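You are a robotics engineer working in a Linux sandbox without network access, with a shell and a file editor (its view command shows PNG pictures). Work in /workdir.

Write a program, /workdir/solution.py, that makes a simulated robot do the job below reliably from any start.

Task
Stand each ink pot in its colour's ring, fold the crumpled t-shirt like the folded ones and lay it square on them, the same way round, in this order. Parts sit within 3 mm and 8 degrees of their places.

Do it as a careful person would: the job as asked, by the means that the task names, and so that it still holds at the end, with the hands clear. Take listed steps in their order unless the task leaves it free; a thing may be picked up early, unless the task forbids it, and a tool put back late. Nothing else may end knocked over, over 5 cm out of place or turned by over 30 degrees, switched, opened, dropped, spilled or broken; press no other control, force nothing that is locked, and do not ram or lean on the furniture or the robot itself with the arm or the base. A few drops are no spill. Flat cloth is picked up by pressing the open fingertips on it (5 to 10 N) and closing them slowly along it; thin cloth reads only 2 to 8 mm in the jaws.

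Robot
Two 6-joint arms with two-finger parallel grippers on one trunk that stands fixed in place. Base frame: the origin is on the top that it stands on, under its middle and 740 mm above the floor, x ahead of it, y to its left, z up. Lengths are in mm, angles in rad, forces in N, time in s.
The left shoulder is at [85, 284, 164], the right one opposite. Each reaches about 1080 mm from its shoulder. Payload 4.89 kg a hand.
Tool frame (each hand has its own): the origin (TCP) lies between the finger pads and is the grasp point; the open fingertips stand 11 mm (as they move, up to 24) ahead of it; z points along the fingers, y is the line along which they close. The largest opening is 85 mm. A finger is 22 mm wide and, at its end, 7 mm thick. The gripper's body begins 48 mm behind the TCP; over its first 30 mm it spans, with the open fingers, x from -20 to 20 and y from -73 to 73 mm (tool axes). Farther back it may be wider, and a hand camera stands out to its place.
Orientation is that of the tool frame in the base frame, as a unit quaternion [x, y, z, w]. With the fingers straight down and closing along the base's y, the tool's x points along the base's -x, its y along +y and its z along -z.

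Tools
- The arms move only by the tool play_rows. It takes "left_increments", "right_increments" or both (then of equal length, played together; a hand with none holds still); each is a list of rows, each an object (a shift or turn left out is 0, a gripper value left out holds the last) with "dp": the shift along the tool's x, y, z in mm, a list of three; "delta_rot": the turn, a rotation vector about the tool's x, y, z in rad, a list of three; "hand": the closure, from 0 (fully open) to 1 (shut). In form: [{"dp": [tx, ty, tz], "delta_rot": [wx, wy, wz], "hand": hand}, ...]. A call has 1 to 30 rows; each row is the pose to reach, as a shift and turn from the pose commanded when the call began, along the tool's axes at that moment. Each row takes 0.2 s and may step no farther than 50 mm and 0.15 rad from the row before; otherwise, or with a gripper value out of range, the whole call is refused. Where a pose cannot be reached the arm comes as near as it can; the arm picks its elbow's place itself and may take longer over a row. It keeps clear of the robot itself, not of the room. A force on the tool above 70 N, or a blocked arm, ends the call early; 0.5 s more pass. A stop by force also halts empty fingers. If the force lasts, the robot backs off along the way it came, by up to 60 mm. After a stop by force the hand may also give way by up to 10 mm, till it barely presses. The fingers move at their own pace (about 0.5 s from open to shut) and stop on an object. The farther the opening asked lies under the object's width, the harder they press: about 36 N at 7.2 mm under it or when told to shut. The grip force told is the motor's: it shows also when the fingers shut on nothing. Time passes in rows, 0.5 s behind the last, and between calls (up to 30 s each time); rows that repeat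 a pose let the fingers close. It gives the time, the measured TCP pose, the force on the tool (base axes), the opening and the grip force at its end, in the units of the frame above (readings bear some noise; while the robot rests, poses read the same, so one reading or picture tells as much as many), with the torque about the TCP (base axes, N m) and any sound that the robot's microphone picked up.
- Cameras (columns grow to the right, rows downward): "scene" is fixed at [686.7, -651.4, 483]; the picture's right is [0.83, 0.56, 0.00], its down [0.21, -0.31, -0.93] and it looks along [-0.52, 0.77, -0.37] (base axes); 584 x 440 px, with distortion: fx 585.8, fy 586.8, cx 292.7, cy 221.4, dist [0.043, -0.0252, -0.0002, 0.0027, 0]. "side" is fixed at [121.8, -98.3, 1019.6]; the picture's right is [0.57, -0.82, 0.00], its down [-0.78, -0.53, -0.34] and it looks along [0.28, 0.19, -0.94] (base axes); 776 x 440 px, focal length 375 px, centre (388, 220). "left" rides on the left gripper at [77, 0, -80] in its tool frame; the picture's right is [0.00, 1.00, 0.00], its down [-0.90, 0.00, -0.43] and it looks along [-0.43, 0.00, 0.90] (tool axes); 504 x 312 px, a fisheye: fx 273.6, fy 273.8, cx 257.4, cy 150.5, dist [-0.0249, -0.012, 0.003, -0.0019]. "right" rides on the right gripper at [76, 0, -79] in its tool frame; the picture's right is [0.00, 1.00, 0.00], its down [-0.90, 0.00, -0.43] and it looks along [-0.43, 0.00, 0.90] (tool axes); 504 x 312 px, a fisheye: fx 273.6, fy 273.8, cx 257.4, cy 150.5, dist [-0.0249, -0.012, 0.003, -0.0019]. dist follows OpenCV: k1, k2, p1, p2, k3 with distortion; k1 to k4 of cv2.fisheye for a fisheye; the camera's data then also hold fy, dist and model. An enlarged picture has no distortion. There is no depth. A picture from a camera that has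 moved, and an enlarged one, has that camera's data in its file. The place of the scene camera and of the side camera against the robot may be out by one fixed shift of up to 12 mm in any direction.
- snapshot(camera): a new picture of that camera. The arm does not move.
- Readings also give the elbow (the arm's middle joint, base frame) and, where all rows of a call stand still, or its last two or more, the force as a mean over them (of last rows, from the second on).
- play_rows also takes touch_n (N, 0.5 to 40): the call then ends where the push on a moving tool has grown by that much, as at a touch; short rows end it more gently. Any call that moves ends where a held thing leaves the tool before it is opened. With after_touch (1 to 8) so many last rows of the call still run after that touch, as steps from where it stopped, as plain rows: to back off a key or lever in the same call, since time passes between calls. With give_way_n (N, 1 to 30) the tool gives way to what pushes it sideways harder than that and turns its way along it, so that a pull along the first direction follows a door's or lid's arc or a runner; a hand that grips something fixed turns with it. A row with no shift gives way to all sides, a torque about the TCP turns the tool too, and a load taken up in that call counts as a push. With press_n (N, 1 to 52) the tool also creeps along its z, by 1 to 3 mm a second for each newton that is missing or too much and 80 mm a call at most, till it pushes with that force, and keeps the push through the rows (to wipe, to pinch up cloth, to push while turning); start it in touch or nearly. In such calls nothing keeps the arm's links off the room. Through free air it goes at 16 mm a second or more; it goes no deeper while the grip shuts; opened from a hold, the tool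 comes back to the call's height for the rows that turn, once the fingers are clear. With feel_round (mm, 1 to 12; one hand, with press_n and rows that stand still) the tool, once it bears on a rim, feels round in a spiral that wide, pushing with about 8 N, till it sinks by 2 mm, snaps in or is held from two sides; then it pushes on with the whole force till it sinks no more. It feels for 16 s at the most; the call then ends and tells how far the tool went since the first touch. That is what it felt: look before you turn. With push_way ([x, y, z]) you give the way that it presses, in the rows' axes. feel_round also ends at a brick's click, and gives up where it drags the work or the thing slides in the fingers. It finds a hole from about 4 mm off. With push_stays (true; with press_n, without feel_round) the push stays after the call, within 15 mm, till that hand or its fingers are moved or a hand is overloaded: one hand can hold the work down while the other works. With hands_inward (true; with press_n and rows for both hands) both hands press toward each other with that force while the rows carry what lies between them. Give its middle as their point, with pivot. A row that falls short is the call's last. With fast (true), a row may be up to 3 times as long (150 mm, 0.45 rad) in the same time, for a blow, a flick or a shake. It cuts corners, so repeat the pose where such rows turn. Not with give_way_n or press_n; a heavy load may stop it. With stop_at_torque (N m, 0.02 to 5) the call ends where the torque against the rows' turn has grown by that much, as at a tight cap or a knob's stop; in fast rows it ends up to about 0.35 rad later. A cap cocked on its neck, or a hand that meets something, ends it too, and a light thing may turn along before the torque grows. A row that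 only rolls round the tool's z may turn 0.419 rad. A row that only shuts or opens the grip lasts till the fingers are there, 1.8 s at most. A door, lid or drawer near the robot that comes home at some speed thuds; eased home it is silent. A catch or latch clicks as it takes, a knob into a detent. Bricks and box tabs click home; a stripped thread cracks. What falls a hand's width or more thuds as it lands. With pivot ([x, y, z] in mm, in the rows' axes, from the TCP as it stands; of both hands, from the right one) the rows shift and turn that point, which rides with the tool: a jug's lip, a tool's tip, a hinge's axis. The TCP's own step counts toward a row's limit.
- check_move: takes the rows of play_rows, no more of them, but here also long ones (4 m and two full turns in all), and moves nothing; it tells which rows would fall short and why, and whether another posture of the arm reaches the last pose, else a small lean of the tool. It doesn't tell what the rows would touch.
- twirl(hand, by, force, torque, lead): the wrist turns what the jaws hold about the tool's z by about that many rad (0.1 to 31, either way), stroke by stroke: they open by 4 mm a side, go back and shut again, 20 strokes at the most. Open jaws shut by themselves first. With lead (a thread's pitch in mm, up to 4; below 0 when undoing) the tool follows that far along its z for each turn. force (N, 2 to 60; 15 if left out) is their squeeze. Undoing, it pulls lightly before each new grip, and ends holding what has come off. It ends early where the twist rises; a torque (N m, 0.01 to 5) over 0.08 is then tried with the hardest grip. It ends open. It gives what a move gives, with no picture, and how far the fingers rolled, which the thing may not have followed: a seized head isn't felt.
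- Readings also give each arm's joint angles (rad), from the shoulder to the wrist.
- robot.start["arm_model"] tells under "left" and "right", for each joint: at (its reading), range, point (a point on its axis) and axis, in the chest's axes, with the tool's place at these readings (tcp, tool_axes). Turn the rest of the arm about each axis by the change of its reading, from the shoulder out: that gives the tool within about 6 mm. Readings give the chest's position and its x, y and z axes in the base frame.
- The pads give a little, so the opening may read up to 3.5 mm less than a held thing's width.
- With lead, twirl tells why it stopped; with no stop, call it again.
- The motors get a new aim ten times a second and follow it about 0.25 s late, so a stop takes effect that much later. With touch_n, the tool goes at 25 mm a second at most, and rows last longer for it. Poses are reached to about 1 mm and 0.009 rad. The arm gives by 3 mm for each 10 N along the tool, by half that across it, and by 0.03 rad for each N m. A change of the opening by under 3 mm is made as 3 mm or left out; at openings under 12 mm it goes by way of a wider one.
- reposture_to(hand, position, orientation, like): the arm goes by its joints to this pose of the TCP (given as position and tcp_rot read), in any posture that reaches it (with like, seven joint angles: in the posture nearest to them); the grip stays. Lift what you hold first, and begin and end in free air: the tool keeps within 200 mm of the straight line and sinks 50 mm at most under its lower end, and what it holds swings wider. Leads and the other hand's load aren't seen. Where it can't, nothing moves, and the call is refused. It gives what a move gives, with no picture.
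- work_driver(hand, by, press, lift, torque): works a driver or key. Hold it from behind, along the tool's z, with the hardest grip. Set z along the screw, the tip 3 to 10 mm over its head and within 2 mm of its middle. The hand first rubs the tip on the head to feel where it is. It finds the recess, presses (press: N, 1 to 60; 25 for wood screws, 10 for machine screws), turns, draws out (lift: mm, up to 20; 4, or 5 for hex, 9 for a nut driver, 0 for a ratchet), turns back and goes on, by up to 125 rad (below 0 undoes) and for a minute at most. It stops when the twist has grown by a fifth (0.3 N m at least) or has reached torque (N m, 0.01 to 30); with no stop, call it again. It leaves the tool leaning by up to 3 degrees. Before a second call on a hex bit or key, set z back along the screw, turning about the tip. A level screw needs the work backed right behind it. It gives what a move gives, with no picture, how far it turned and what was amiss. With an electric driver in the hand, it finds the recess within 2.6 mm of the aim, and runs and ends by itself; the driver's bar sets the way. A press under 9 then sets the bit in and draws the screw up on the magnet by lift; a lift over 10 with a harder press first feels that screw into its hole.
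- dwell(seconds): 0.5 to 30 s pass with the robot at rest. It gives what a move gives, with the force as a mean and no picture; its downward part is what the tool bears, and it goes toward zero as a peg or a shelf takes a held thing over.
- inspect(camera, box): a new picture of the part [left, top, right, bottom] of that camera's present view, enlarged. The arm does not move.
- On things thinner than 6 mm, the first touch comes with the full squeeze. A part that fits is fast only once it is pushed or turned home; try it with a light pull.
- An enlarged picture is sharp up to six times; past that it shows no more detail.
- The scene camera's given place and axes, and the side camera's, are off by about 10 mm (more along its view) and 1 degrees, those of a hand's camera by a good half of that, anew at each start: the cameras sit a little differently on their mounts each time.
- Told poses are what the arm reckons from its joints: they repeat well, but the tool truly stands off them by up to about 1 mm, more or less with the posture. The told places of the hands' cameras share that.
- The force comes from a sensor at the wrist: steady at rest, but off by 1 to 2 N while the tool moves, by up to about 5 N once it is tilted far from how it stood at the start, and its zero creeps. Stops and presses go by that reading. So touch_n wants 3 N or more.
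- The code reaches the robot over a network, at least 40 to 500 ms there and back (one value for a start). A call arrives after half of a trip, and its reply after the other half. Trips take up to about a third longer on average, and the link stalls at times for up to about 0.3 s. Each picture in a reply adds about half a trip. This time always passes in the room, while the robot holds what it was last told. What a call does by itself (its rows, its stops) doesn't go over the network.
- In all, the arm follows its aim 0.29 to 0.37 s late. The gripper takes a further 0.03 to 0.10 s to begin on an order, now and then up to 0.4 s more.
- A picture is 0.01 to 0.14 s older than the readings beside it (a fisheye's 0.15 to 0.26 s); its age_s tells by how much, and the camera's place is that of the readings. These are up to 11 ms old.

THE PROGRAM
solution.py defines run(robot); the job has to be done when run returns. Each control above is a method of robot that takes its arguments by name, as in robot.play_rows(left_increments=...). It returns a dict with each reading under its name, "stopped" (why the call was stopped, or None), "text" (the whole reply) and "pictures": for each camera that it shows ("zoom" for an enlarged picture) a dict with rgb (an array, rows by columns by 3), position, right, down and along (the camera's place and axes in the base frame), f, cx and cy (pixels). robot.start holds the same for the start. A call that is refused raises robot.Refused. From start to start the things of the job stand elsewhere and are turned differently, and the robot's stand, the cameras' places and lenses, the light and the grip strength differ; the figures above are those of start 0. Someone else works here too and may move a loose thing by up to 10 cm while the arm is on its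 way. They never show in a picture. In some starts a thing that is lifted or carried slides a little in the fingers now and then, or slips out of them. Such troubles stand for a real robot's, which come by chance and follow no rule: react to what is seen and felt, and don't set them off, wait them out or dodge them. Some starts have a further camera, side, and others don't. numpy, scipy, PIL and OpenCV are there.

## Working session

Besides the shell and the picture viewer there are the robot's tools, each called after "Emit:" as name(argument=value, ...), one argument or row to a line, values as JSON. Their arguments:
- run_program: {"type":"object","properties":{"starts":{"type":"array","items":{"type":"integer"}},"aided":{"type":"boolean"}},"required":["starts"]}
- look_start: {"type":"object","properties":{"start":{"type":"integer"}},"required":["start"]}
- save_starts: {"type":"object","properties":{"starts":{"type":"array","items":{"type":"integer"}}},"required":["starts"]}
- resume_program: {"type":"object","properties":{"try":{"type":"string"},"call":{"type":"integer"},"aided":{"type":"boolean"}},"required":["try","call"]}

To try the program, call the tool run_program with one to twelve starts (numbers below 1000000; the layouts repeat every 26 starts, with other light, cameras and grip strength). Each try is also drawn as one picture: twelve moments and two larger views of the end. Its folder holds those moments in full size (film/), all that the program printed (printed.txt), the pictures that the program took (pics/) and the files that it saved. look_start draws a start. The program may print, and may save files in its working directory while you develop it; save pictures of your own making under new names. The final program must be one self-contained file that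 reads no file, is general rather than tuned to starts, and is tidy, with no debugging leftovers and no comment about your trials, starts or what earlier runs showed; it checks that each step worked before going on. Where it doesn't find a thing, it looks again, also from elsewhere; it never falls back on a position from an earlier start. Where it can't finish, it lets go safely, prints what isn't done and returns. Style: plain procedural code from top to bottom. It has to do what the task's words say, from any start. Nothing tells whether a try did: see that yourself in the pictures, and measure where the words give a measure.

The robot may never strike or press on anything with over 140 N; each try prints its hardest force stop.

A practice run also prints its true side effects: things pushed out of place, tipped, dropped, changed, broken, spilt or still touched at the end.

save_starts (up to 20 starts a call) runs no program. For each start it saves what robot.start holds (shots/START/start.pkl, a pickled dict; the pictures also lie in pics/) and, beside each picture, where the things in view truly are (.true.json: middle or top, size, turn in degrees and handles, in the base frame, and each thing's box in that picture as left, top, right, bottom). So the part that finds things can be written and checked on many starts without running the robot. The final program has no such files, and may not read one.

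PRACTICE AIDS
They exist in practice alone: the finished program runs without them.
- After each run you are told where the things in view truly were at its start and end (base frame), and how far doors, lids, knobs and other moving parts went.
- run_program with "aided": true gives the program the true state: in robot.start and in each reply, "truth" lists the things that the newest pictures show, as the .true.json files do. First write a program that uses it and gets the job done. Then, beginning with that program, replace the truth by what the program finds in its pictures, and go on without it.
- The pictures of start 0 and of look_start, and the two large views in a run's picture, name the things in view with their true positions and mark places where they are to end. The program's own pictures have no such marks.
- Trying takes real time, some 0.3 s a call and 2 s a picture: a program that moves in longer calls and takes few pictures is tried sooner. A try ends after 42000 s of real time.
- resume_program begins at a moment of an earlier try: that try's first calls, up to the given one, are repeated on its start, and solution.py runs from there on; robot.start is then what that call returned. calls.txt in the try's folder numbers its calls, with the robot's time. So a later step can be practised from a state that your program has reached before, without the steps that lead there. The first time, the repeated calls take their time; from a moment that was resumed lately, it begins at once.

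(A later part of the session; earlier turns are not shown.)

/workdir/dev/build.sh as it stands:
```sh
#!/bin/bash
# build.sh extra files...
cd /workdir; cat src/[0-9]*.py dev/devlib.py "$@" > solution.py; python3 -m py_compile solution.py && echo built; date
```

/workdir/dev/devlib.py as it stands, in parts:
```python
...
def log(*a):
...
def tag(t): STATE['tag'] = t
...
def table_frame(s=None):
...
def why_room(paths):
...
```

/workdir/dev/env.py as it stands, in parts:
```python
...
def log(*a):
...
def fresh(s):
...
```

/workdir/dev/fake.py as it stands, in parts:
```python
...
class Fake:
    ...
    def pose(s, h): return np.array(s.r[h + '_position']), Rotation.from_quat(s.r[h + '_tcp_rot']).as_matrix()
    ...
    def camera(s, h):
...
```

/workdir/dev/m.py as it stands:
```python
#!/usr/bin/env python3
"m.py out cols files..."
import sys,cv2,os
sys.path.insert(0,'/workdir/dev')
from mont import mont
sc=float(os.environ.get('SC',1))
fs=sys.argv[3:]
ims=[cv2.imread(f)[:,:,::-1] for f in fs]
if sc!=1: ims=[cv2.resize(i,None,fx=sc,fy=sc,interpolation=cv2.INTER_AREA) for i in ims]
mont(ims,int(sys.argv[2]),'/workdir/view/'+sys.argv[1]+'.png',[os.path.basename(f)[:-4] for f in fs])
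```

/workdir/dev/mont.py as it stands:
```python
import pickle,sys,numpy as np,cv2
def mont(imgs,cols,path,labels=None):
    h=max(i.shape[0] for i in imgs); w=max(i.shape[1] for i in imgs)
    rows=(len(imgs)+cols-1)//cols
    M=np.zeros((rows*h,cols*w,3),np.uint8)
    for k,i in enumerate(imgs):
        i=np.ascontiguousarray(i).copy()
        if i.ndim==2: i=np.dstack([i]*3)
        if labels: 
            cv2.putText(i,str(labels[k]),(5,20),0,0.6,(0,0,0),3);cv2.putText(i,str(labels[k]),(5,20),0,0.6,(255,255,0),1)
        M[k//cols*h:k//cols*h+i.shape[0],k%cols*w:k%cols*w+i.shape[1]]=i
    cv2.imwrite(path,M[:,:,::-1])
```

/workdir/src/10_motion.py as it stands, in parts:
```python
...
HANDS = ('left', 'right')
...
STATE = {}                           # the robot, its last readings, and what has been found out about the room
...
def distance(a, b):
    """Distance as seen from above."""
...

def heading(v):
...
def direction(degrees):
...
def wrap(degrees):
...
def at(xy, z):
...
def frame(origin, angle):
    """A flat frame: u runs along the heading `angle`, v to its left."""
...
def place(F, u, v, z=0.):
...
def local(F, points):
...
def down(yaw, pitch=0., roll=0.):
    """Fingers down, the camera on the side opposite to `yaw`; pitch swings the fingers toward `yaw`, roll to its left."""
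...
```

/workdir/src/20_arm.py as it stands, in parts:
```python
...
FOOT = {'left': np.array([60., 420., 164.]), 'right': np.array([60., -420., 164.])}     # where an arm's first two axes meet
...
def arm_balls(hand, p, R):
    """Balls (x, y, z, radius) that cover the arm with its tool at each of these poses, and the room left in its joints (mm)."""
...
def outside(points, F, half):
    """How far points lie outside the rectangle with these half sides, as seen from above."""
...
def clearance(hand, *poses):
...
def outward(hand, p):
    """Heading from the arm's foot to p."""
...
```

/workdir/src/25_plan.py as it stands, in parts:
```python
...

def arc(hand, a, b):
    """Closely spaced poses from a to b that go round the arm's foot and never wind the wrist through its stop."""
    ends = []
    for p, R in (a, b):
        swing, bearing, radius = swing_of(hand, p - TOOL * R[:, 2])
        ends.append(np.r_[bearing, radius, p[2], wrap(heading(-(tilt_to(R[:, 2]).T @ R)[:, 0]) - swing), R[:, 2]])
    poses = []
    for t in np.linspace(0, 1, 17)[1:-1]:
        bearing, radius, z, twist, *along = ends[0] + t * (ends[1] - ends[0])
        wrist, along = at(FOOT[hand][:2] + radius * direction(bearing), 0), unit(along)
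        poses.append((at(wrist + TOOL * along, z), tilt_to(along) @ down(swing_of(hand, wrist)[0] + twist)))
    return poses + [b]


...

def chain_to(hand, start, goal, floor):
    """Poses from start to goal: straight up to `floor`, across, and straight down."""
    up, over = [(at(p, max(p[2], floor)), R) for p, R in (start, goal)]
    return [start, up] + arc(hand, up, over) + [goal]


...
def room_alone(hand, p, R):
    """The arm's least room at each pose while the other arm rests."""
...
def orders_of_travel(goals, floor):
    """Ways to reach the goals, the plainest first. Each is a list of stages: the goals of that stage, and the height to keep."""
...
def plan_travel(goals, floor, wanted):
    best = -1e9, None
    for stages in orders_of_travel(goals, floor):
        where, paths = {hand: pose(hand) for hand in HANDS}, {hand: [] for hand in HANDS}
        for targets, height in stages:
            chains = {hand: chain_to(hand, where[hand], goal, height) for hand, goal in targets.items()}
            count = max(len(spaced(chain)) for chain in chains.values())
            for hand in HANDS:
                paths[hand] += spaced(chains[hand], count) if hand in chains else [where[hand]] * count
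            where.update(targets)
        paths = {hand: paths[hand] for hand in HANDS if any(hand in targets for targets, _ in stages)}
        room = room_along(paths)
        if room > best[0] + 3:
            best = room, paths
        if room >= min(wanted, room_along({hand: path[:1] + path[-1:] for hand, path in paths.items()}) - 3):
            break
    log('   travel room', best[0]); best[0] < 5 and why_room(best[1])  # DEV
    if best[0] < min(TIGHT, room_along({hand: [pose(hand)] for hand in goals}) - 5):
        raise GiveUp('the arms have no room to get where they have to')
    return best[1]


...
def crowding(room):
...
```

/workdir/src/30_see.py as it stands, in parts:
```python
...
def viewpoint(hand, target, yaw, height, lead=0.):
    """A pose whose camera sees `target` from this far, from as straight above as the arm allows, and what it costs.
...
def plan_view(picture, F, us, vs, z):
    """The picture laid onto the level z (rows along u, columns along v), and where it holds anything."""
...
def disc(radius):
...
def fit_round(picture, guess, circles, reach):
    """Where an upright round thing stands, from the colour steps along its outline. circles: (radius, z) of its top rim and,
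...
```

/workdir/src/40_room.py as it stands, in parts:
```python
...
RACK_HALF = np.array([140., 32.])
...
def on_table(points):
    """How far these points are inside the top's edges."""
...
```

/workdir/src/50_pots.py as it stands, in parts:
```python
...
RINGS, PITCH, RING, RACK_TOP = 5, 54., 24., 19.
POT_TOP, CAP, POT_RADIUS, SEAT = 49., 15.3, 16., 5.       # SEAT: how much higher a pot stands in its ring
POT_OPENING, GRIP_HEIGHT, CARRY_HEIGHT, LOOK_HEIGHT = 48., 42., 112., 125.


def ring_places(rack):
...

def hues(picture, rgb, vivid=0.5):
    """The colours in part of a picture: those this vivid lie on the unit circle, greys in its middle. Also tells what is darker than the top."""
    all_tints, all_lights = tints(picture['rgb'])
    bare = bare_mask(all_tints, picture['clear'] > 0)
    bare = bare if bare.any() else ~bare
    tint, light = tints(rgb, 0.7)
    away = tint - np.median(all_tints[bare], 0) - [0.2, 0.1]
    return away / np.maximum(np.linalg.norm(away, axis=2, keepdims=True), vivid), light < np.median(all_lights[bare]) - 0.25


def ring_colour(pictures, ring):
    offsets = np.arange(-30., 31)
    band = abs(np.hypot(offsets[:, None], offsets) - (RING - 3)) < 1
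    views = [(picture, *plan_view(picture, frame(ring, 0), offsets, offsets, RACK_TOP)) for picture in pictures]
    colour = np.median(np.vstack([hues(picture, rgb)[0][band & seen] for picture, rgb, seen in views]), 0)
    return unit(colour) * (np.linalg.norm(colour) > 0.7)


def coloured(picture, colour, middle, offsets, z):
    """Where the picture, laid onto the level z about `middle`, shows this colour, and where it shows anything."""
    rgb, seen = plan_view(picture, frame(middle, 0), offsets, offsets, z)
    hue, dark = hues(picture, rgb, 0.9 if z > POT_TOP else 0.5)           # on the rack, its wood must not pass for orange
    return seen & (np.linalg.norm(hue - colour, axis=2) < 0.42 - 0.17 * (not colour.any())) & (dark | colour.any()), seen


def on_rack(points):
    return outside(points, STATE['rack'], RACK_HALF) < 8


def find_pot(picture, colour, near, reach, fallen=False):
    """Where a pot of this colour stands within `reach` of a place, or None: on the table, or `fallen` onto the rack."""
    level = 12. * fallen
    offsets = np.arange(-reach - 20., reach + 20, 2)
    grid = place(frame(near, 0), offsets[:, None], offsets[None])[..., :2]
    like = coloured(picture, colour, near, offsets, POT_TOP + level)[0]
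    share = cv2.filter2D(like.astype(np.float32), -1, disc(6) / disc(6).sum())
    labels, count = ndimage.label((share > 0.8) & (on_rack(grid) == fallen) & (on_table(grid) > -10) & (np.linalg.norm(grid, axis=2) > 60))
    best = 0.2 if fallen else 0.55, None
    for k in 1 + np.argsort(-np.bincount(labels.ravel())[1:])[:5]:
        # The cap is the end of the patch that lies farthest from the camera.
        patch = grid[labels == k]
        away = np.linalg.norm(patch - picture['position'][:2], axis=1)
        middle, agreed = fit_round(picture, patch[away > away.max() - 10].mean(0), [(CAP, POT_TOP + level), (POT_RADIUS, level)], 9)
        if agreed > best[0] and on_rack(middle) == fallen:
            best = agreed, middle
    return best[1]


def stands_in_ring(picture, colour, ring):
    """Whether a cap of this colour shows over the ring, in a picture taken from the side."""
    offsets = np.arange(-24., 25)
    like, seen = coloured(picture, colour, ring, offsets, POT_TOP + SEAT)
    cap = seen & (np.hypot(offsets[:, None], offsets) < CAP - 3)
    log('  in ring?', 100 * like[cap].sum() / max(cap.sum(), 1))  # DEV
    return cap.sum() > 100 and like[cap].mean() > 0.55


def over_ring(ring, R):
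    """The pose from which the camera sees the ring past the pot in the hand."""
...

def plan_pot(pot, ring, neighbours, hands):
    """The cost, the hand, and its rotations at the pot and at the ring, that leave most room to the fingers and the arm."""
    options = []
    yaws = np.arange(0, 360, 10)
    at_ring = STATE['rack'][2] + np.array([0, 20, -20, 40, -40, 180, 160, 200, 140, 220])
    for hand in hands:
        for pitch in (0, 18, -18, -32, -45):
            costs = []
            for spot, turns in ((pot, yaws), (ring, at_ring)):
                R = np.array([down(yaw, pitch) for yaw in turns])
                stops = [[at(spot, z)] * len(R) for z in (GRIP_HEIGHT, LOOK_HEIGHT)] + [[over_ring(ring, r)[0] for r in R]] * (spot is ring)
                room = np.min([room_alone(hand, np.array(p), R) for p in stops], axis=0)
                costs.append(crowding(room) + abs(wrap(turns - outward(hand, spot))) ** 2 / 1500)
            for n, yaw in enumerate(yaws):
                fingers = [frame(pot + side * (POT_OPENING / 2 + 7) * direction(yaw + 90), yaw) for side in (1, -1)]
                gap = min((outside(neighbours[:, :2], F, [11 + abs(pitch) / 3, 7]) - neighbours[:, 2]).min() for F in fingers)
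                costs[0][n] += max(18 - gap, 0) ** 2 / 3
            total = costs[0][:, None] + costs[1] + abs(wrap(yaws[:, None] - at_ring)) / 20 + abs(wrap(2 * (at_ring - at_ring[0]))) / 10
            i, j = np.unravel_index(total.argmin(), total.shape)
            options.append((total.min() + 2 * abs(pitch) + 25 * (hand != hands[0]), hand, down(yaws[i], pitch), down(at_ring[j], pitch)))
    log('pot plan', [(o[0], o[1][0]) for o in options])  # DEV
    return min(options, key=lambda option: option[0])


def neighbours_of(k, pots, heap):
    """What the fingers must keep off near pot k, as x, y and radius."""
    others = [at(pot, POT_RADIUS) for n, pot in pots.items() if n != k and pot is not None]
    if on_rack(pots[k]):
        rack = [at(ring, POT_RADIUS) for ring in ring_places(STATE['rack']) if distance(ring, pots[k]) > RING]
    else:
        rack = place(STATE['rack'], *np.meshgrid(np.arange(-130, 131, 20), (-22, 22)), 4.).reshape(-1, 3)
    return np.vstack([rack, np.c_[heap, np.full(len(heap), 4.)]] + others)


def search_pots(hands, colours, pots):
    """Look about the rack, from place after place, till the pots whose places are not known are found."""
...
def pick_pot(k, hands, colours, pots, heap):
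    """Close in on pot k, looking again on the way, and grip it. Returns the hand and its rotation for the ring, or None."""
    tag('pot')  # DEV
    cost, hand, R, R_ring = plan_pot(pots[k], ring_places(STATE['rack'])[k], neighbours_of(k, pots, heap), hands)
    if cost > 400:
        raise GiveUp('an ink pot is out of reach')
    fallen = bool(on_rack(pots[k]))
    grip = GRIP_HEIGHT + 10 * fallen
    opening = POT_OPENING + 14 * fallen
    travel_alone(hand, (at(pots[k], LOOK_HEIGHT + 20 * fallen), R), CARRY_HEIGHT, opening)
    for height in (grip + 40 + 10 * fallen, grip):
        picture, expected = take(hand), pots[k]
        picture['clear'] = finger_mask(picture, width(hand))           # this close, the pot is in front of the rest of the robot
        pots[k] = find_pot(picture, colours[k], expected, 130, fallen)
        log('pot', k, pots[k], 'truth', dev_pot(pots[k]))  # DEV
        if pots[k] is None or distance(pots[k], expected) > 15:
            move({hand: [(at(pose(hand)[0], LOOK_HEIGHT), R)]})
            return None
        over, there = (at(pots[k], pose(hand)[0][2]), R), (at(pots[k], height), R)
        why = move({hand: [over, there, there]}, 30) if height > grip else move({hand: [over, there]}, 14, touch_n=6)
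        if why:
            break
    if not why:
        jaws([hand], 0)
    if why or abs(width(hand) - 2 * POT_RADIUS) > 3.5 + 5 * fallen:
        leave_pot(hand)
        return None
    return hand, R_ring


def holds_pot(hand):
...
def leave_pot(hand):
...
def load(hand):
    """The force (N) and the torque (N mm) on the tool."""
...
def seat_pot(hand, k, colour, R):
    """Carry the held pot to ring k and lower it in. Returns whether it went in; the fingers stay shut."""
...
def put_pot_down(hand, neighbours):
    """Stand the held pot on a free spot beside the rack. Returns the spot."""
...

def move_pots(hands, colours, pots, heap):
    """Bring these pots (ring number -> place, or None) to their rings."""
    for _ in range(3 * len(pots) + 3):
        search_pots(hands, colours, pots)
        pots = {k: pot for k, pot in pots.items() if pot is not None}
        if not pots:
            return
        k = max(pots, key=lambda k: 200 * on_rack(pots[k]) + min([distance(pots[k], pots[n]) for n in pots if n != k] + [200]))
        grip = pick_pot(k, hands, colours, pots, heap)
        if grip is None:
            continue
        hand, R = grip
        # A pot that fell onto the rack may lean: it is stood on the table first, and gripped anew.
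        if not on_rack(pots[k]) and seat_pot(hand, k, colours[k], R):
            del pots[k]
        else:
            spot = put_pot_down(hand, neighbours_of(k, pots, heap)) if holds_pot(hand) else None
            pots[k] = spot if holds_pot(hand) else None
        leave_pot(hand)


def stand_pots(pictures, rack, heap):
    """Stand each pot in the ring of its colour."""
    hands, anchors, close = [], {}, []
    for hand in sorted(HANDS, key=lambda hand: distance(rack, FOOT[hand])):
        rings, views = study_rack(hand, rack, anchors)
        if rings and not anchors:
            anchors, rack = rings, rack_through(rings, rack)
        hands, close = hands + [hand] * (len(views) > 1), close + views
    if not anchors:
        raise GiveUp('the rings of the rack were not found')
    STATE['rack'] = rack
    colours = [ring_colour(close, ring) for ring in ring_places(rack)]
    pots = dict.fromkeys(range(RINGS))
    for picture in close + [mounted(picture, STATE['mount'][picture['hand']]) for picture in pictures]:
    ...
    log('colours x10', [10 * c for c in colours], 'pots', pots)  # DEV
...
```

View /workdir/view/a.png

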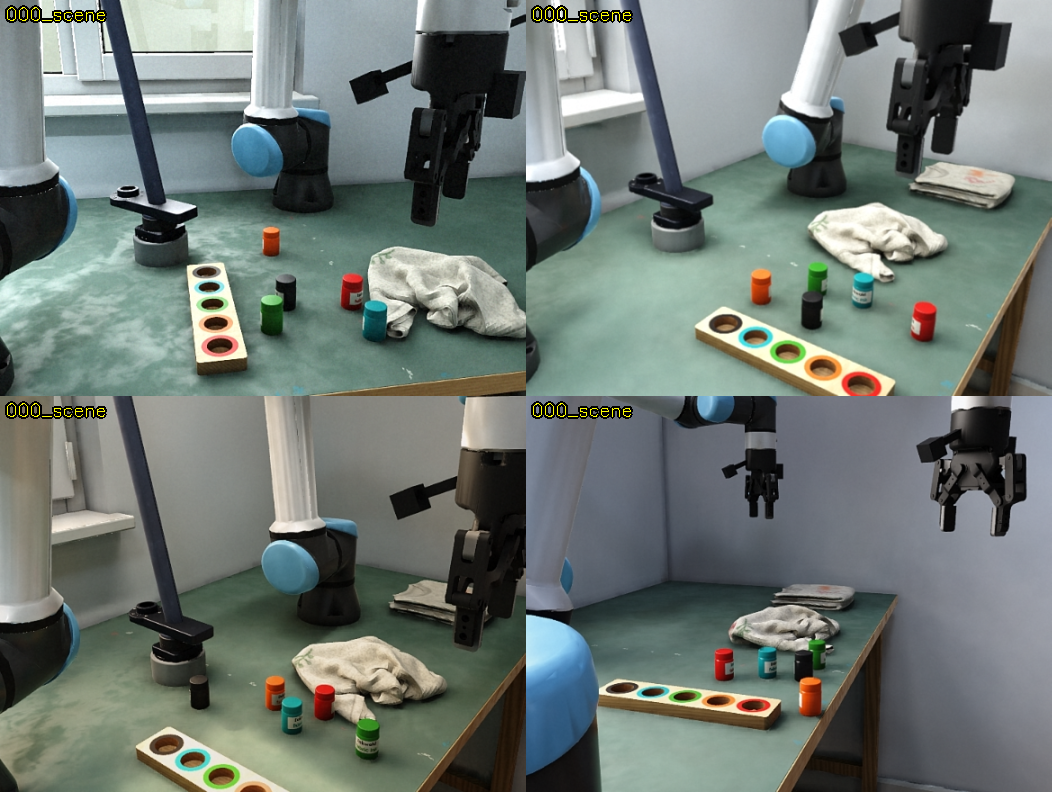

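```bash
cd /workdir && export OMP_NUM_THREADS=1; python3 - <<'EOF'
p='src/25_plan.py'; s=open(p).read()
s=s.replace('''def arc(hand, a, b):
    """Closely spaced poses from a to b that go round the arm's foot and never wind the wrist through its stop."""''','''def arc(hand, a, b, bulge):
    """Closely spaced poses from a to b that go round the arm's foot, `bulge` mm wider halfway, and never wind the wrist through its stop."""''')
s=s.replace("at(FOOT[hand][:2] + radius * direction(bearing), 0)","at(FOOT[hand][:2] + (radius + bulge * np.sin(np.pi * t)) * direction(bearing), 0)")
s=s.replace("def chain_to(hand, start, goal, floor):","def chain_to(hand, start, goal, floor, bulge):").replace("arc(hand, up, over) + [goal]","arc(hand, up, over, bulge) + [goal]")
s=s.replace("    for stages in orders_of_travel(goals, floor):\n","    for bulge, stages in ((bulge, stages) for bulge in (0, 80, -60) for stages in orders_of_travel(goals, floor)):\n")
s=s.replace("chain_to(hand, where[hand], goal, height)","chain_to(hand, where[hand], goal, height, bulge)")
open(p,'w').write(s)

p='src/50_pots.py'; s=open(p).read()
a=s.index('def coloured('); b=s.index('def on_rack(')
s=s[:a]+'''def coloured(picture, colour, middle, offsets, z, vivid):
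    """Where the picture, laid onto the level z about `middle`, shows this colour, and where it shows anything."""
    rgb, seen = plan_view(picture, frame(middle, 0), offsets, offsets, z)
    hue, dark = hues(picture, rgb, vivid if colour.any() else PALE)
    return seen & (np.linalg.norm(hue - colour, axis=2) < 0.42 - 0.17 * (not colour.any())) & (dark | colour.any()), seen


'''+s[b:]
s=s.replace("def hues(picture, rgb, vivid=0.5):","def hues(picture, rgb, vivid):").replace("hues(picture, rgb)[0][band & seen]","hues(picture, rgb, PALE)[0][band & seen]")
s=s.replace("POT_OPENING, GRIP_HEIGHT, CARRY_HEIGHT, LOOK_HEIGHT = 48., 42., 112., 125.\n","POT_OPENING, GRIP_HEIGHT, CARRY_HEIGHT, LOOK_HEIGHT = 48., 42., 112., 125.\nPALE, VIVID = 0.5, 0.9               # strengths of colour: wood passes for a pale orange, but not for a vivid one\n")
a=s.index('def find_pot('); b=s.index('def stands_in_ring(')
s=s[:a]+'''def find_pot(picture, colour, near, reach, fallen=False):
    """Where a pot of this colour stands within `reach` of a place, or None: on the table, or `fallen` onto the rack."""
    level = 12. * fallen
    offsets = np.arange(-reach - 20., reach + 20, 2)
    grid = place(frame(near, 0), offsets[:, None], offsets[None])[..., :2]
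    possible = (on_rack(grid) == fallen) & (on_table(grid) > -10) & (np.linalg.norm(grid, axis=2) > 60)
    best = 0.2 if fallen else 0.55, None
    for vivid in (VIVID,) if fallen else (VIVID, PALE):
        like = coloured(picture, colour, near, offsets, POT_TOP + level, vivid)[0]
        labels, _ = ndimage.label(possible & (cv2.filter2D(like.astype(np.float32), -1, disc(6) / disc(6).sum()) > 0.8))
        for k in 1 + np.argsort(-np.bincount(labels.ravel())[1:])[:5]:
            # The cap is the end of the patch that lies farthest from the camera.
            patch = grid[labels == k]
            away = np.linalg.norm(patch - picture['position'][:2], axis=1)
            middle, agreed = fit_round(picture, patch[away > away.max() - 10].mean(0), [(CAP, POT_TOP + level), (POT_RADIUS, level)], 9)
            if agreed > best[0] and on_rack(middle) == fallen:
                best = agreed, middle
        if best[1] is not None:
            break
    return best[1]


'''+s[b:]
s=s.replace("coloured(picture, colour, ring, offsets, POT_TOP + SEAT)","coloured(picture, colour, ring, offsets, POT_TOP + SEAT, VIVID)")

a=s.index('def plan_pot('); b=s.index('def neighbours_of(')
s=s[:a]+'''def plan_pot(pot, ring, neighbours, hands):
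    """The cost, the hand, and its rotations at the pot and at the ring, that leave most room to the fingers and the arm.
    There is no rotation at the ring for a pot that is first stood on a free spot: one that is hard to get at, or may lean."""
    options = []
    yaws = np.arange(0, 360, 10)
    at_ring = STATE['rack'][2] + np.array([0, 20, -20, 40, -40, 180, 160, 200, 140, 220])
    for hand in hands:
        for pitch in (0, 18, -18, -32, -45, -56):
            costs = []
            for spot, turns in ((pot, yaws), (ring, at_ring)):
                R = np.array([down(yaw, pitch) for yaw in turns])
                stops = [[at(spot, z)] * len(R) for z in (GRIP_HEIGHT, LOOK_HEIGHT)] + [[over_ring(ring, r)[0] for r in R]] * (spot is ring)
                room = np.min([room_alone(hand, np.array(p), R) for p in stops], axis=0)
                costs.append(crowding(room) + abs(wrap(turns - outward(hand, spot))) ** 2 / 1500 + abs(pitch) + 12 * (hand != hands[0]))
            for n, yaw in enumerate(yaws):
                fingers = [frame(pot + side * (POT_OPENING / 2 + 7) * direction(yaw + 90), yaw) for side in (1, -1)]
                gap = min((outside(neighbours[:, :2], F, [11 + abs(pitch) / 3, 7]) - neighbours[:, 2]).min() for F in fingers)
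                costs[0][n] += max(18 - gap, 0) ** 2 / 3
            total = costs[0][:, None] + costs[1] + abs(wrap(yaws[:, None] - at_ring)) / 20 + abs(wrap(2 * (at_ring - at_ring[0]))) / 10
            i, j = np.unravel_index(total.argmin(), total.shape)
            options.append((costs[0].min() + 200, hand, down(yaws[costs[0].argmin()], pitch), None))
            if not on_rack(pot):
                options.append((total.min(), hand, down(yaws[i], pitch), down(at_ring[j], pitch)))
    log('pot plan', [(o[0], o[1][0], np.degrees(np.arcsin(o[2][2, 0])), o[3] is not None) for o in sorted(options, key=lambda o: o[0])[:3]])  # DEV
    return min(options, key=lambda option: option[0])


'''+s[b:]
s=s.replace("Returns the hand and its rotation for the ring, or None.\"\"\"\n    tag('pot')","Returns the hand and its rotation for the ring, or None.\"\"\"\n    tag('pot')")
s=s.replace("    if cost > 400:\n","    if cost > 500:\n")
a=s.index('def move_pots('); b=s.index('def stand_pots(')
s=s[:a]+'''def move_pots(hands, colours, pots, heap):
    """Bring these pots (ring number -> place, or None) to their rings."""
    for _ in range(3 * len(pots) + 3):
        search_pots(hands, colours, pots)
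        found = {k: pot for k, pot in pots.items() if pot is not None}
        if not found:
            return
        k = max(found, key=lambda k: 200 * on_rack(pots[k]) + min([distance(pots[k], pots[n]) for n in found if n != k] + [200]))
        standing = [pots.get(n, ring) for n, ring in enumerate(ring_places(STATE['rack'])) if n != k]
        STATE['blocks'] = [(STATE['rack'], RACK_HALF, RACK_TOP)] + [(frame(pot, 0), 12., POT_TOP + SEAT) for pot in standing if pot is not None]
        grip = pick_pot(k, hands, colours, pots, heap)
        if grip is None:
            continue
        hand, R = grip
        if R is not None and seat_pot(hand, k, colours[k], R):
            del pots[k]
        else:
            spot = put_pot_down(hand, neighbours_of(k, pots, heap)) if holds_pot(hand) else None
            pots[k] = spot if holds_pot(hand) else None
        leave_pot(hand)


'''+s[b:]
open(p,'w').write(s)
EOF
dev/build.sh && (timeout 560 python3 dev/fake.py 3 5 9 22 > /tmp/f1.txt 2>&1 & timeout 560 python3 dev/fake.py 13 23 24 0 1 2 12 > /tmp/f2.txt 2>&1; wait; cat /tmp/f1.txt /tmp/f2.txt); for n in 3 5 9 22 13 23 24 0 1 2 12; do echo $n $(grep "travel room" /tmp/fake_start$n/log.txt | awk '{print int($3)}' | sort -n | head -4); done; grep "^pot plan" /tmp/fake_start3/log.txt /tmp/fake_start23/log.txt
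```

```text
built
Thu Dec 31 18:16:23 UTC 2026
Stopped: the arms have no room to get where they have to. Not done: fold the t-shirt and lay it on the pile.
3 time 180.1 stage 4 cpu 54
Done: the ink pots stand in their rings, and the t-shirt lies folded on the pile.
5 time 246.5 stage 6 cpu 47
Done: the ink pots stand in their rings, and the t-shirt lies folded on the pile.
9 time 232.8 stage 6 cpu 94
Stopped: the arms have no room to get where they have to. Not done: fold the t-shirt and lay it on the pile.
22 time 172.1 stage 2 cpu 30
Done: the ink pots stand in their rings, and the t-shirt lies folded on the pile.
13 time 250.9 stage 6 cpu 55
Done: the ink pots stand in their rings, and the t-shirt lies folded on the pile.
23 time 234.7 stage 6 cpu 75
Done: the ink pots stand in their rings, and the t-shirt lies folded on the pile.
24 time 242.5 stage 6 cpu 48
Done: the ink pots stand in their rings, and the t-shirt lies folded on the pile.
0 time 254.6 stage 6 cpu 55
Stopped: there is no place where both arms can work the t-shirt and bring it to the pile. Not done: fold the t-shirt and lay it on the pile.
1 time 94.0 stage 0 cpu 46
   LOW 2 call 1 -15 survey
Stopped: the rings of the rack were not found. Not done: stand the ink pots in their rings; fold the t-shirt and lay it on the pile.
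2 time 42.9 stage 0 cpu 11
Stopped: there is no place where both arms can work the t-shirt and bring it to the pile. Not done: fold the t-shirt and lay it on the pile.
12 time 113.6 stage 0 cpu 26
3 -10 11 15 19
5 22 23 27 31
9 10 13 13 13
22 -3 15 20 22
13 23 25 25 26
23 17 19 21 24
24 22 23 27 31
0 23 25 25 27
1 13 13 13 13
2 13 13 13 13
12 13 13 13 13
/tmp/fake_start3/log.txt:pot plan [[65.3, 'r', 32.0, True], [91.3, 'r', 45.0, True], [120.2, 'r', 56.0, True]]
/tmp/fake_start3/log.txt:pot plan [[212.0, 'r', 56.0, True], [352.4, 'r', 56.0, False], [629.9, 'r', 45.0, True]]
/tmp/fake_start3/log.txt:pot plan [[38.5, 'r', 18.0, True], [49.7, 'l', 0.0, True], [66.6, 'r', 32.0, True]]
/tmp/fake_start3/log.txt:pot plan [[106.0, 'r', 45.0, True], [162.6, 'r', 56.0, True], [180.2, 'r', 32.0, True]]
/tmp/fake_start3/log.txt:pot plan [[140.9, 'r', 32.0, True], [149.3, 'r', 45.0, True], [245.0, 'r', 45.0, False]]
/tmp/fake_start23/log.txt:pot plan [[115.4, 'r', 56.0, True], [171.8, 'l', 45.0, True], [172.8, 'l', 56.0, True]]
/tmp/fake_start23/log.txt:pot plan [[38.4, 'r', 18.0, True], [57.7, 'r', -18.0, True], [59.4, 'l', 0.0, True]]
/tmp/fake_start23/log.txt:pot plan [[1.8, 'r', 0.0, True], [34.4, 'l', 0.0, True], [37.8, 'r', -18.0, True]]
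/tmp/fake_start23/log.txt:pot plan [[70.5, 'r', 32.0, True], [102.0, 'r', 45.0, True], [147.2, 'r', 56.0, True]]
/tmp/fake_start23/log.txt:pot plan [[37.3, 'r', 18.0, True], [57.6, 'r', -18.0, True], [68.7, 'r', 32.0, True]]
```

```bash
cd /workdir && export OMP_NUM_THREADS=1; grep -v "round\|pic my\|   frame" /tmp/fake_start3/log.txt | tail -9 | cut -c1-250; echo; grep -v "round\|pic my\|   frame" /tmp/fake_start2/log.txt | head -40 | cut -c1-200; cat > /tmp/t5.py <<'EOF'
exec(open('/workdir/dev/env.py').read())
for n in range(26):
    fresh(n); W=STATE['walls']; STATE['walls']=W[:1]; os.environ['QUIET']='1'
    views = {hand: viewpoint(hand, target, 0, 590)[1] for hand, target in (('left', (370, 400)), ('right', (340, -180)))}
    paths=plan_travel(views,120,32); STATE['walls']=W
    print(n,[(round(heading(a)),round(b)) for a,b in W[1:]], [(h,pose(h)[0].round().tolist(),int(clearance(h,pose(h))),int(clearance(h,*paths[h])),int(clearance(h,paths[h][-1]))) for h in HANDS])
EOF
python3 /tmp/t5.py
```

```text
frame [458.2, -72.3, -40.0] hem -428.8 tips [[-0.0, 53.1], [0.0, -53.2]] edges [[-90.3, 91.0], [-91.1, 90.9], [-91.3, 91.1], [-91.0, 90.9], [-91.7, 91.3]]
KEPT at call 111
plan 399.4 {'left': [[209, 244, 28, -35, -20], [465, 13, 50, -9, -5]], 'right': [[121, 141, 29, -26, -15], [380, -95, 47, -7, 13]]}
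      why arms 16.6 0
   travel room -10.3
      why arms -10.3 21
GAVE UP the arms have no room to get where they have to
  #112 t=179.2 real=53 rows=1  l:[361, 474, 281] e=0 F=[0.0, 0.0, 0.0]  w=60.00000000000001 r:[540, -420, 260] e=0 F=[0.0, 0.0, 0.0]  w=60.00000000000001  
  #113 t=180.1 real=53 rows=1  l:[361, 474, 281] e=0 F=[0.0, 0.0, 0.0]  w=60.00000000000001 r:[540, -420, 260] e=0 F=[0.0, 0.0, 0.0]  w=60.00000000000001  

   travel room 72.0
  #1 t=2.1 real=0 rows=7  l:[405, 400, 485] e=0 F=[0.0, 0.0, 0.0]  w=85.3 r:[375, -180, 485] e=0 F=[0.0, 0.0, 0.0]  w=85.3  
rack [0.7, [672.0, 404.0, 76.0]]
patches []
edges [[134.5, 386.4], [-45.5, 417.6]] walls [[180.0, 165.0], [134.5, 316.4]]
   travel room 18.9
  #4 t=5.6 real=2 rows=14  l:[691, 531, 450] e=0 F=[0.0, 0.0, 0.0]  w=85.3 r:[428, -729, 260] e=0 F=[0.0, 0.0, 0.0]  w=85.3  
rack [0.6, [668.0, 400.0, 72.0]]
patches [[-0.6, 783.3, 547.6, np.True_, 316.3], [-0.8, 1136.7, 764.0, np.False_, 296.8]]
edges [[135.0, 379.0], [-45.0, 415.8]] walls [[180.0, 165.0], [135.0, 309.0]]
   travel room 59.6
  #6 t=7.5 real=5 rows=6  l:[891, 685, 385] e=0 F=[0.0, 0.0, 0.0]  w=85.3 r:[428, -729, 260] e=0 F=[0.0, 0.0, 0.0]  w=85.3  
rack [0.6, [668.0, 400.0, 72.0]]
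patches [[-0.6, 783.3, 547.6, np.True_, 316.3], [-0.9, 1108.3, 789.5, np.True_, 468.0]]
edges [[45.0, 1516.0], [135.0, 379.0], [-45.0, 415.8]] walls [[180.0, 165.0], [45.0, 1516.0], [135.0, 309.0]]
   travel room 50.0
  #8 t=9.8 real=8 rows=8  l:[724, 398, 304] e=0 F=[0.0, 0.0, 0.0]  w=85.0 r:[428, -729, 260] e=0 F=[0.0, 0.0, 0.0]  w=85.3  
   travel room 50.9
  #10 t=12.3 real=8 rows=9  l:[689, 452, 124] e=0 F=[0.0, 0.0, 0.0]  w=85.0 r:[428, -729, 260] e=0 F=[0.0, 0.0, 0.0]  w=85.3  
   travel room 42.6
  #12 t=16.6 real=8 rows=18  l:[685, 347, 124] e=0 F=[0.0, 0.0, 0.0]  w=85.0 r:[428, -729, 260] e=0 F=[0.0, 0.0, 0.0]  w=85.3  
   travel room 43.5
  #14 t=20.1 real=9 rows=14  l:[715, 431, 204] e=0 F=[0.0, 0.0, 0.0]  w=85.0 r:[428, -729, 260] e=0 F=[0.0, 0.0, 0.0]  w=85.3  
   travel room 45.6
  #16 t=22.6 real=9 rows=9  l:[713, 366, 204] e=0 F=[0.0, 0.0, 0.0]  w=85.0 r:[428, -729, 260] e=0 F=[0.0, 0.0, 0.0]  w=85.3  
   travel room 13.6
  #18 t=28.3 real=9 rows=25  l:[511, 584, 260] e=0 F=[0.0, 0.0, 0.0]  w=85.0 r:[577, 277, 269] e=0 F=[0.0, 0.0, 0.0]  w=85.0  
   travel room 13.6
  #20 t=30.8 real=10 rows=9  l:[511, 584, 260] e=0 F=[0.0, 0.0, 0.0]  w=85.0 r:[598, 395, 117] e=0 F=[0.0, 0.0, 0.0]  w=85.0  
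   travel room 13.6
  #22 t=35.1 real=10 rows=18  l:[511, 584, 260] e=0 F=[0.0, 0.0, 0.0]  w=85.0 r:[683, 332, 117] e=0 F=[0.0, 0.0, 0.0]  w=85.0  
   travel room 13.6
  #24 t=38.6 real=10 rows=14  l:[511, 584, 260] e=0 F=[0.0, 0.0, 0.0]  w=85.0 r:[585, 342, 186] e=0 F=[0.0, 0.0, 0.0]  w=85.0  
   travel room 13.6
  #26 t=41.1 real=11 rows=9  l:[511, 584, 260] e=0 F=[0.0, 0.0, 0.0]  w=85.0 r:[637, 304, 186] e=0 F=[0.0, 0.0, 0.0]  w=85.0  
GAVE UP the rings of the rack were not found
  #28 t=42.0 real=11 rows=1  l:[511, 584, 260] e=0 F=[0.0, 0.0, 0.0]  w=60.00000000000001 r:[637, 304, 186] e=0 F=[0.0, 0.0, 0.0]  w=60.00000000000001  
  #29 t=42.9 real=11 rows=1  l:[511, 584, 260] e=0 F=[0.0, 0.0, 0.0]  w=60.00000000000001 r:[637, 304, 186] e=0 F=[0.0, 0.0, 0.0]  w=60.00000000000001  
0 [(-180, 165), (90, 825)] [('left', [689.0, 399.0, 280.0], 92, 92, 92), ('right', [533.0, -176.0, 322.0], 92, 92, 92)]
1 [(135, 315), (45, 1176)] [('left', [625.0, 442.0, 262.0], 57, 14, 14), ('right', [650.0, -216.0, 271.0], 92, 92, 92)]
2 [(135, 315), (45, 1525)] [('left', [445.0, 470.0, 322.0], -14, -14, 14), ('right', [474.0, 27.0, 308.0], 65, 72, 92)]
3 [(-180, 215), (90, 675)] [('left', [388.0, -28.0, 344.0], 55, 65, 92), ('right', [419.0, -559.0, 287.0], 92, 92, 92)]
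4 [(-180, 165), (90, 825)] [('left', [599.0, 386.0, 330.0], 92, 92, 92), ('right', [540.0, -152.0, 358.0], 92, 92, 92)]
5 [(-180, 215), (90, 775)] [('left', [537.0, 254.0, 314.0], 92, 92, 92), ('right', [585.0, -250.0, 331.0], 92, 92, 92)]
6 [(-180, 165), (90, 825)] [('left', [580.0, 340.0, 297.0], 92, 92, 92), ('right', [520.0, -212.0, 359.0], 92, 92, 92)]
7 [(-180, 165), (90, 825)] [('left', [522.0, 205.0, 335.0], 92, 92, 92), ('right', [528.0, -190.0, 349.0], 92, 92, 92)]
8 [(-180, 165), (90, 825)] [('left', [610.0, 249.0, 259.0], 92, 92, 92), ('right', [677.0, -339.0, 274.0], 92, 92, 92)]
9 [(135, 315), (45, 1076)] [('left', [563.0, 260.0, 305.0], 42, 13, 14), ('right', [540.0, -150.0, 261.0], 92, 92, 92)]
10 [(-180, 165), (90, 825)] [('left', [593.0, 246.0, 354.0], 92, 92, 92), ('right', [540.0, -153.0, 264.0], 92, 92, 92)]
11 [(135, 315), (45, 1525)] [('left', [382.0, 500.0, 267.0], -1, -15, 14), ('right', [466.0, 90.0, 339.0], 55, 62, 92)]
12 [(135, 315), (45, 1575)] [('left', [518.0, 564.0, 284.0], 18, 9, 14), ('right', [470.0, 65.0, 285.0], 59, 65, 92)]
13 [(-180, 165), (90, 825)] [('left', [623.0, 240.0, 321.0], 92, 92, 92), ('right', [557.0, -207.0, 281.0], 92, 92, 92)]
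14 [(135, 315), (45, 1575)] [('left', [410.0, 438.0, 337.0], -31, -29, 14), ('right', [560.0, 11.0, 312.0], 77, 82, 92)]
15 [(135, 315), (45, 1525)] [('left', [479.0, 552.0, 268.0], 11, 2, 14), ('right', [467.0, 87.0, 276.0], 56, 62, 92)]
16 [(135, 315), (45, 1575)] [('left', [431.0, 523.0, 265.0], 2, -6, 14), ('right', [475.0, 6.0, 340.0], 69, 76, 92)]
17 [(-180, 165), (90, 825)] [('left', [563.0, 272.0, 273.0], 92, 92, 92), ('right', [618.0, -275.0, 334.0], 92, 92, 92)]
18 [(-180, 165), (90, 825)] [('left', [536.0, 274.0, 316.0], 92, 92, 92), ('right', [572.0, -236.0, 270.0], 92, 92, 92)]
19 [(-180, 165), (90, 825)] [('left', [519.0, 214.0, 302.0], 92, 92, 92), ('right', [592.0, -177.0, 260.0], 92, 92, 92)]
20 [(-180, 165), (90, 825)] [('left', [541.0, 262.0, 305.0], 92, 92, 92), ('right', [537.0, -161.0, 318.0], 92, 92, 92)]
21 [(135, 315), (45, 1525)] [('left', [445.0, 480.0, 273.0], -9, -12, 14), ('right', [385.0, 52.0, 321.0], 51, 59, 92)]
22 [(-180, 265), (90, 825)] [('left', [509.0, 328.0, 260.0], 92, 92, 92), ('right', [552.0, -102.0, 285.0], 92, 92, 92)]
23 [(-180, 165), (90, 725)] [('left', [553.0, 90.0, 304.0], 92, 92, 92), ('right', [622.0, -456.0, 322.0], 92, 92, 92)]
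24 [(-180, 215), (90, 775)] [('left', [537.0, 165.0, 276.0], 92, 92, 92), ('right', [592.0, -327.0, 322.0], 92, 92, 92)]
25 [(-180, 215), (90, 775)] [('left', [586.0, 223.0, 336.0], 92, 92, 92), ('right', [674.0, -393.0, 258.0], 92, 92, 92)]
```

```bash
cd /workdir && export OMP_NUM_THREADS=1; ls runs/029_start9 runs/028_start9; grep -n "431\|TEXT\|force" runs/029_start9/log.txt runs/029_start9/printed.txt | cut -c1-420 | head -20; cat runs/029_start9/calls.txt | cut -c1-200 | tail -22
```

```text
runs/028_start9:
calls.txt
film
film.png
hits.pkl
log.txt
pics
printed.txt
solution.py

runs/029_start9:
calls.txt
film
film.png
log.txt
mount.pkl
my
pics
printed.txt
short13.pkl
solution.py
runs/029_start9/log.txt:28:  TEXT time_s: 21.2 | left_position: [316.7, -57.8, 302.9] | left_tcp_rot: [0.513, 0.858, 0.024, -0.016] | left_force: [-0.2, 0.0, 0.6] | left_torque: [0.0, -0.02, 0.01] | left_width: 85.1 | left_finger_force: 0.1 | left_ ... ut the tool's z of: [3.142, -2.793] | the left upper arm leant on something, up to 431 N | chest position: [-0.1, 0.2, 164.1] | chest axes: [[1.0, 0.0002, -0.0003], [-
1 2.2 s play_rows
2 2.4 s snapshot
3 2.7 s snapshot
4 4.9 s play_rows
5 5.0 s snapshot
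6 5.3 s snapshot
7 7.9 s play_rows
8 8.1 s snapshot
9 10.8 s play_rows
10 11.0 s snapshot
11 15.6 s play_rows
12 15.7 s snapshot
13 21.2 s play_rows
14 21.4 s snapshot
15 24.0 s play_rows
16 24.2 s snapshot
17 25.3 s play_rows
18 25.5 s snapshot
19 28.2 s play_rows
20 28.4 s inspect
21 31.4 s play_rows
22 31.6 s inspect
```

```bash
cd /workdir && export OMP_NUM_THREADS=1; sed -n 20,30p runs/029_start9/log.txt | cut -c1-250; cat > /tmp/t5.py <<'EOF'
exec(open('/workdir/dev/env.py').read())
T=fresh(9); paths,r=pickle.load(open('/workdir/runs/029_start9/short13.pkl','rb')); print(r['text'][-1200:])
for i,(p,R) in enumerate(paths['left']):
    b=arm_balls('left',p,R)[0][0][:10]; q=local(T,b)
    print(i,p.round(),' '.join(f"({x-rr:.0f},{y:.0f},{z:.0f})" for (x,y),z,rr in list(zip(q,b[:,2],b[:,3]))[2:10]))
T=fresh(14); b=arm_balls('left',*pose('left'))[0][0][:10]; q=local(T,b); print(' '.join(f"({x-rr:.0f},{y:.0f},{z:.0f})" for (x,y),z,rr in list(zip(q,b[:,2],b[:,3]))[2:10]))
EOF
python3 /tmp/t5.py
```

```text
  pic my/006_rackr call 10
room 0.0
   travel room 63.2
  #11 t=15.6 real=47 rows=18  l:[476, 660, 260] e=1 F=[0.3, -0.1, 0.4] w=85.1 r:[270, -113, 124] e=1 F=[1.2, 0.4, 0.1] w=85.1  
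  pic my/007_rackr call 12
room 42.7
   travel room 22.6
  #13 t=21.2 real=60 rows=21  l:[317, -58, 303] e=114 F=[-0.2, 0.0, 0.6] w=85.1 r:[460, -655, 246] e=82 F=[0.7, -0.9, 0.3] w=85.1 stopped in row 21 (left hand): the arm was blocked (upper arm on something outsi 
  TEXT time_s: 21.2 | left_position: [316.7, -57.8, 302.9] | left_tcp_rot: [0.513, 0.858, 0.024, -0.016] | left_force: [-0.2, 0.0, 0.6] | left_torque: [0.0, -0.02, 0.01] | left_width: 85.1 | left_finger_force: 0.1 | left_ ... ut the tool's z of: [3.1
  pic my/008_rackl call 14
room 0.0
time_s: 21.2
left_position: [316.7, -57.8, 302.9]
left_tcp_rot: [0.513, 0.858, 0.024, -0.016]
left_force: [-0.2, 0.0, 0.6]
left_torque: [0.0, -0.02, 0.01]
left_width: 85.1
left_finger_force: 0.1
left_joint angles: [0.845, 0.115, 0.0, 1.552, 1.62, 1.607, -0.232]
left_elbow: [86.8, 378.9, 586.0]
right_position: [459.8, -654.7, 246.5]
right_tcp_rot: [0.312, 0.95, -0.003, -0.008]
right_force: [0.7, -0.9, 0.3]
right_torque: [0.12, 0.07, 0.01]
right_width: 85.1
right_finger_force: 0.2
right_joint angles: [-0.819, -0.075, 0.0, 1.897, 1.81, 1.583, -0.183]
right_elbow: [43.1, -392.1, 588.1]
left joints allow a turn about the tool's z of: [2.793, -3.142]
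right joints allow a turn about the tool's z of: [3.142, -2.793]
the left upper arm leant on something, up to 431 N
chest position: [-0.1, 0.2, 164.1]
chest axes: [[1.0, 0.0002, -0.0003], [-0.0002, 1.0, 0.0001], [0.0003, -0.0001, 1.0]]
hardest press of base, trunk or arm so far: 401 N
stops so far: 1
stopped in row 21 (left hand): the arm was blocked (upper arm on something outside); the commanded pose is now the measured one
0 [500. 623. 263.] (-100,83,164) (-46,78,164) (-23,74,259) (-23,72,324) (-24,69,389) (-24,67,454) (-24,64,519) (-15,60,589)
1 [521. 583. 265.] (-101,75,164) (-48,64,164) (-25,62,259) (-25,60,324) (-26,58,389) (-26,57,454) (-26,55,519) (-18,48,589)
2 [537. 542. 268.] (-102,68,164) (-51,51,164) (-28,50,259) (-28,49,324) (-29,48,389) (-29,47,454) (-29,45,519) (-22,37,589)
3 [551. 499. 270.] (-105,61,164) (-55,38,164) (-32,39,259) (-32,38,324) (-32,38,389) (-33,37,454) (-33,36,519) (-26,26,589)
4 [560. 455. 273.] (-108,54,164) (-60,26,164) (-37,28,259) (-37,28,324) (-37,28,389) (-37,28,454) (-37,28,519) (-30,16,589)
5 [565. 411. 275.] (-111,47,164) (-66,15,164) (-42,18,259) (-42,18,324) (-42,19,389) (-41,19,454) (-41,20,519) (-36,6,589)
6 [565. 366. 278.] (-115,41,164) (-74,4,164) (-49,8,259) (-48,9,324) (-47,10,389) (-47,11,454) (-46,11,519) (-42,-4,589)
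7 [562. 321. 280.] (-120,36,164) (-82,-6,164) (-56,-1,259) (-55,0,324) (-54,1,389) (-53,2,454) (-52,4,519) (-48,-14,589)
8 [555. 277. 282.] (-125,30,164) (-91,-15,164) (-64,-10,259) (-62,-8,324) (-60,-6,389) (-59,-5,454) (-57,-3,519) (-55,-22,589)
9 [544. 234. 285.] (-130,26,164) (-100,-24,164) (-72,-17,259) (-70,-15,324) (-67,-14,389) (-65,-12,454) (-63,-10,519) (-62,-30,589)
10 [529. 192. 287.] (-136,22,164) (-110,-31,164) (-81,-24,259) (-78,-22,324) (-75,-20,389) (-73,-19,454) (-70,-17,519) (-70,-38,588)
11 [510. 151. 289.] (-142,18,164) (-121,-37,164) (-91,-30,259) (-87,-28,324) (-84,-27,389) (-80,-25,453) (-77,-23,518) (-79,-46,588)
12 [488. 112. 292.] (-148,15,164) (-132,-43,164) (-100,-36,259) (-96,-34,324) (-92,-32,388) (-88,-30,453) (-84,-28,518) (-87,-52,588)
13 [463.  75. 294.] (-155,13,164) (-144,-47,164) (-110,-40,259) (-105,-38,323) (-100,-37,388) (-96,-35,453) (-91,-34,518) (-96,-58,588)
14 [434.  40. 296.] (-161,11,164) (-156,-50,164) (-121,-44,259) (-115,-42,323) (-110,-41,388) (-104,-40,453) (-99,-38,518) (-105,-64,587)
15 [403.   8. 298.] (-168,10,164) (-167,-53,164) (-131,-46,259) (-125,-45,323) (-119,-45,388) (-113,-44,453) (-107,-43,517) (-115,-69,587)
16 [370. -21. 301.] (-174,9,164) (-179,-54,164) (-142,-48,258) (-135,-48,323) (-128,-47,388) (-121,-47,452) (-115,-47,517) (-124,-74,587)
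17 [334. -48. 303.] (-181,9,164) (-191,-54,164) (-152,-49,258) (-145,-50,323) (-138,-50,388) (-130,-50,452) (-123,-50,517) (-134,-78,586)
18 [296. -71. 305.] (-188,9,164) (-203,-54,164) (-163,-50,258) (-155,-50,323) (-147,-51,387) (-139,-52,452) (-132,-53,516) (-145,-82,586)
19 [256. -92. 307.] (-194,10,164) (-214,-52,164) (-173,-49,258) (-165,-51,323) (-157,-52,387) (-149,-54,452) (-140,-55,516) (-155,-84,585)
20 [ 215. -109.  309.] (-200,12,164) (-226,-49,164) (-184,-48,258) (-175,-50,322) (-166,-53,387) (-157,-55,451) (-148,-57,515) (-165,-87,585)
(-104,-437,164) (-54,-458,164) (-43,-492,251) (-52,-516,311) (-60,-540,371) (-69,-564,431) (-77,-588,491) (-79,-623,555)
```

```bash
cd /workdir && export OMP_NUM_THREADS=1; cat > /tmp/t5.py <<'EOF'
exec(open('/workdir/dev/env.py').read())
for n in (14,2,21,11):
    fresh(n); print(n, np.round(STATE['reading']['left_joint angles'],2), STATE['reading']['left_elbow'], np.round(STATE['reading']['left_tcp_rot'],2)); why_room({'left':[pose('left')]})
    b=arm_balls('left',*pose('left'))[0][0]; q=local(table_frame(n),b); i=(q[:,0]-b[:,3]).argmin(); print(i,q[i],b[i])
EOF
python3 /tmp/t5.py;  python3 dev/m.py a 2 shots/14/pics/000_scene.png shots/2/pics/000_scene.png
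```

```text
14 [-0.4 -0.4  0.   1.9  1.5  1.6 -0.4] [-88.0, 341.8, 555.0] [-0.  1. -0. -0.]
      why left 1 {'wall1': [-25, 0, [410.0, 438.0, 337.0]]}
11 [-150.5 -560.6] [-78.6 346.3 555.5  52. ]
2 [-0.5 -0.3  0.   1.9  1.6  1.6 -0.5] [-49.9, 354.8, 569.9] [ 0.  1.  0. -0.]
      why left 1 {'wall1': [-8, 0, [445.0, 470.0, 322.0]]}
0 [-104.5 -361. ] [ 60. 420.  59.  82.]
21 [-0.5 -0.3  0.   2.   1.7  1.6 -0.5] [-43.9, 354.8, 571.1] [0. 1. 0. 0.]
      why left 1 {'wall1': [-3, 0, [445.0, 480.0, 273.0]]}
0 [-104.5 -361. ] [ 60. 420.  59.  82.]
11 [-0.7 -0.5  0.   2.1  1.7  1.6 -0.7] [-84.1, 300.1, 546.1] [0. 1. 0. 0.]
      why left 1 {'wall1': [4, 0, [382.0, 500.0, 267.0]]}
0 [-104.5 -361. ] [ 60. 420.  59.  82.]
```

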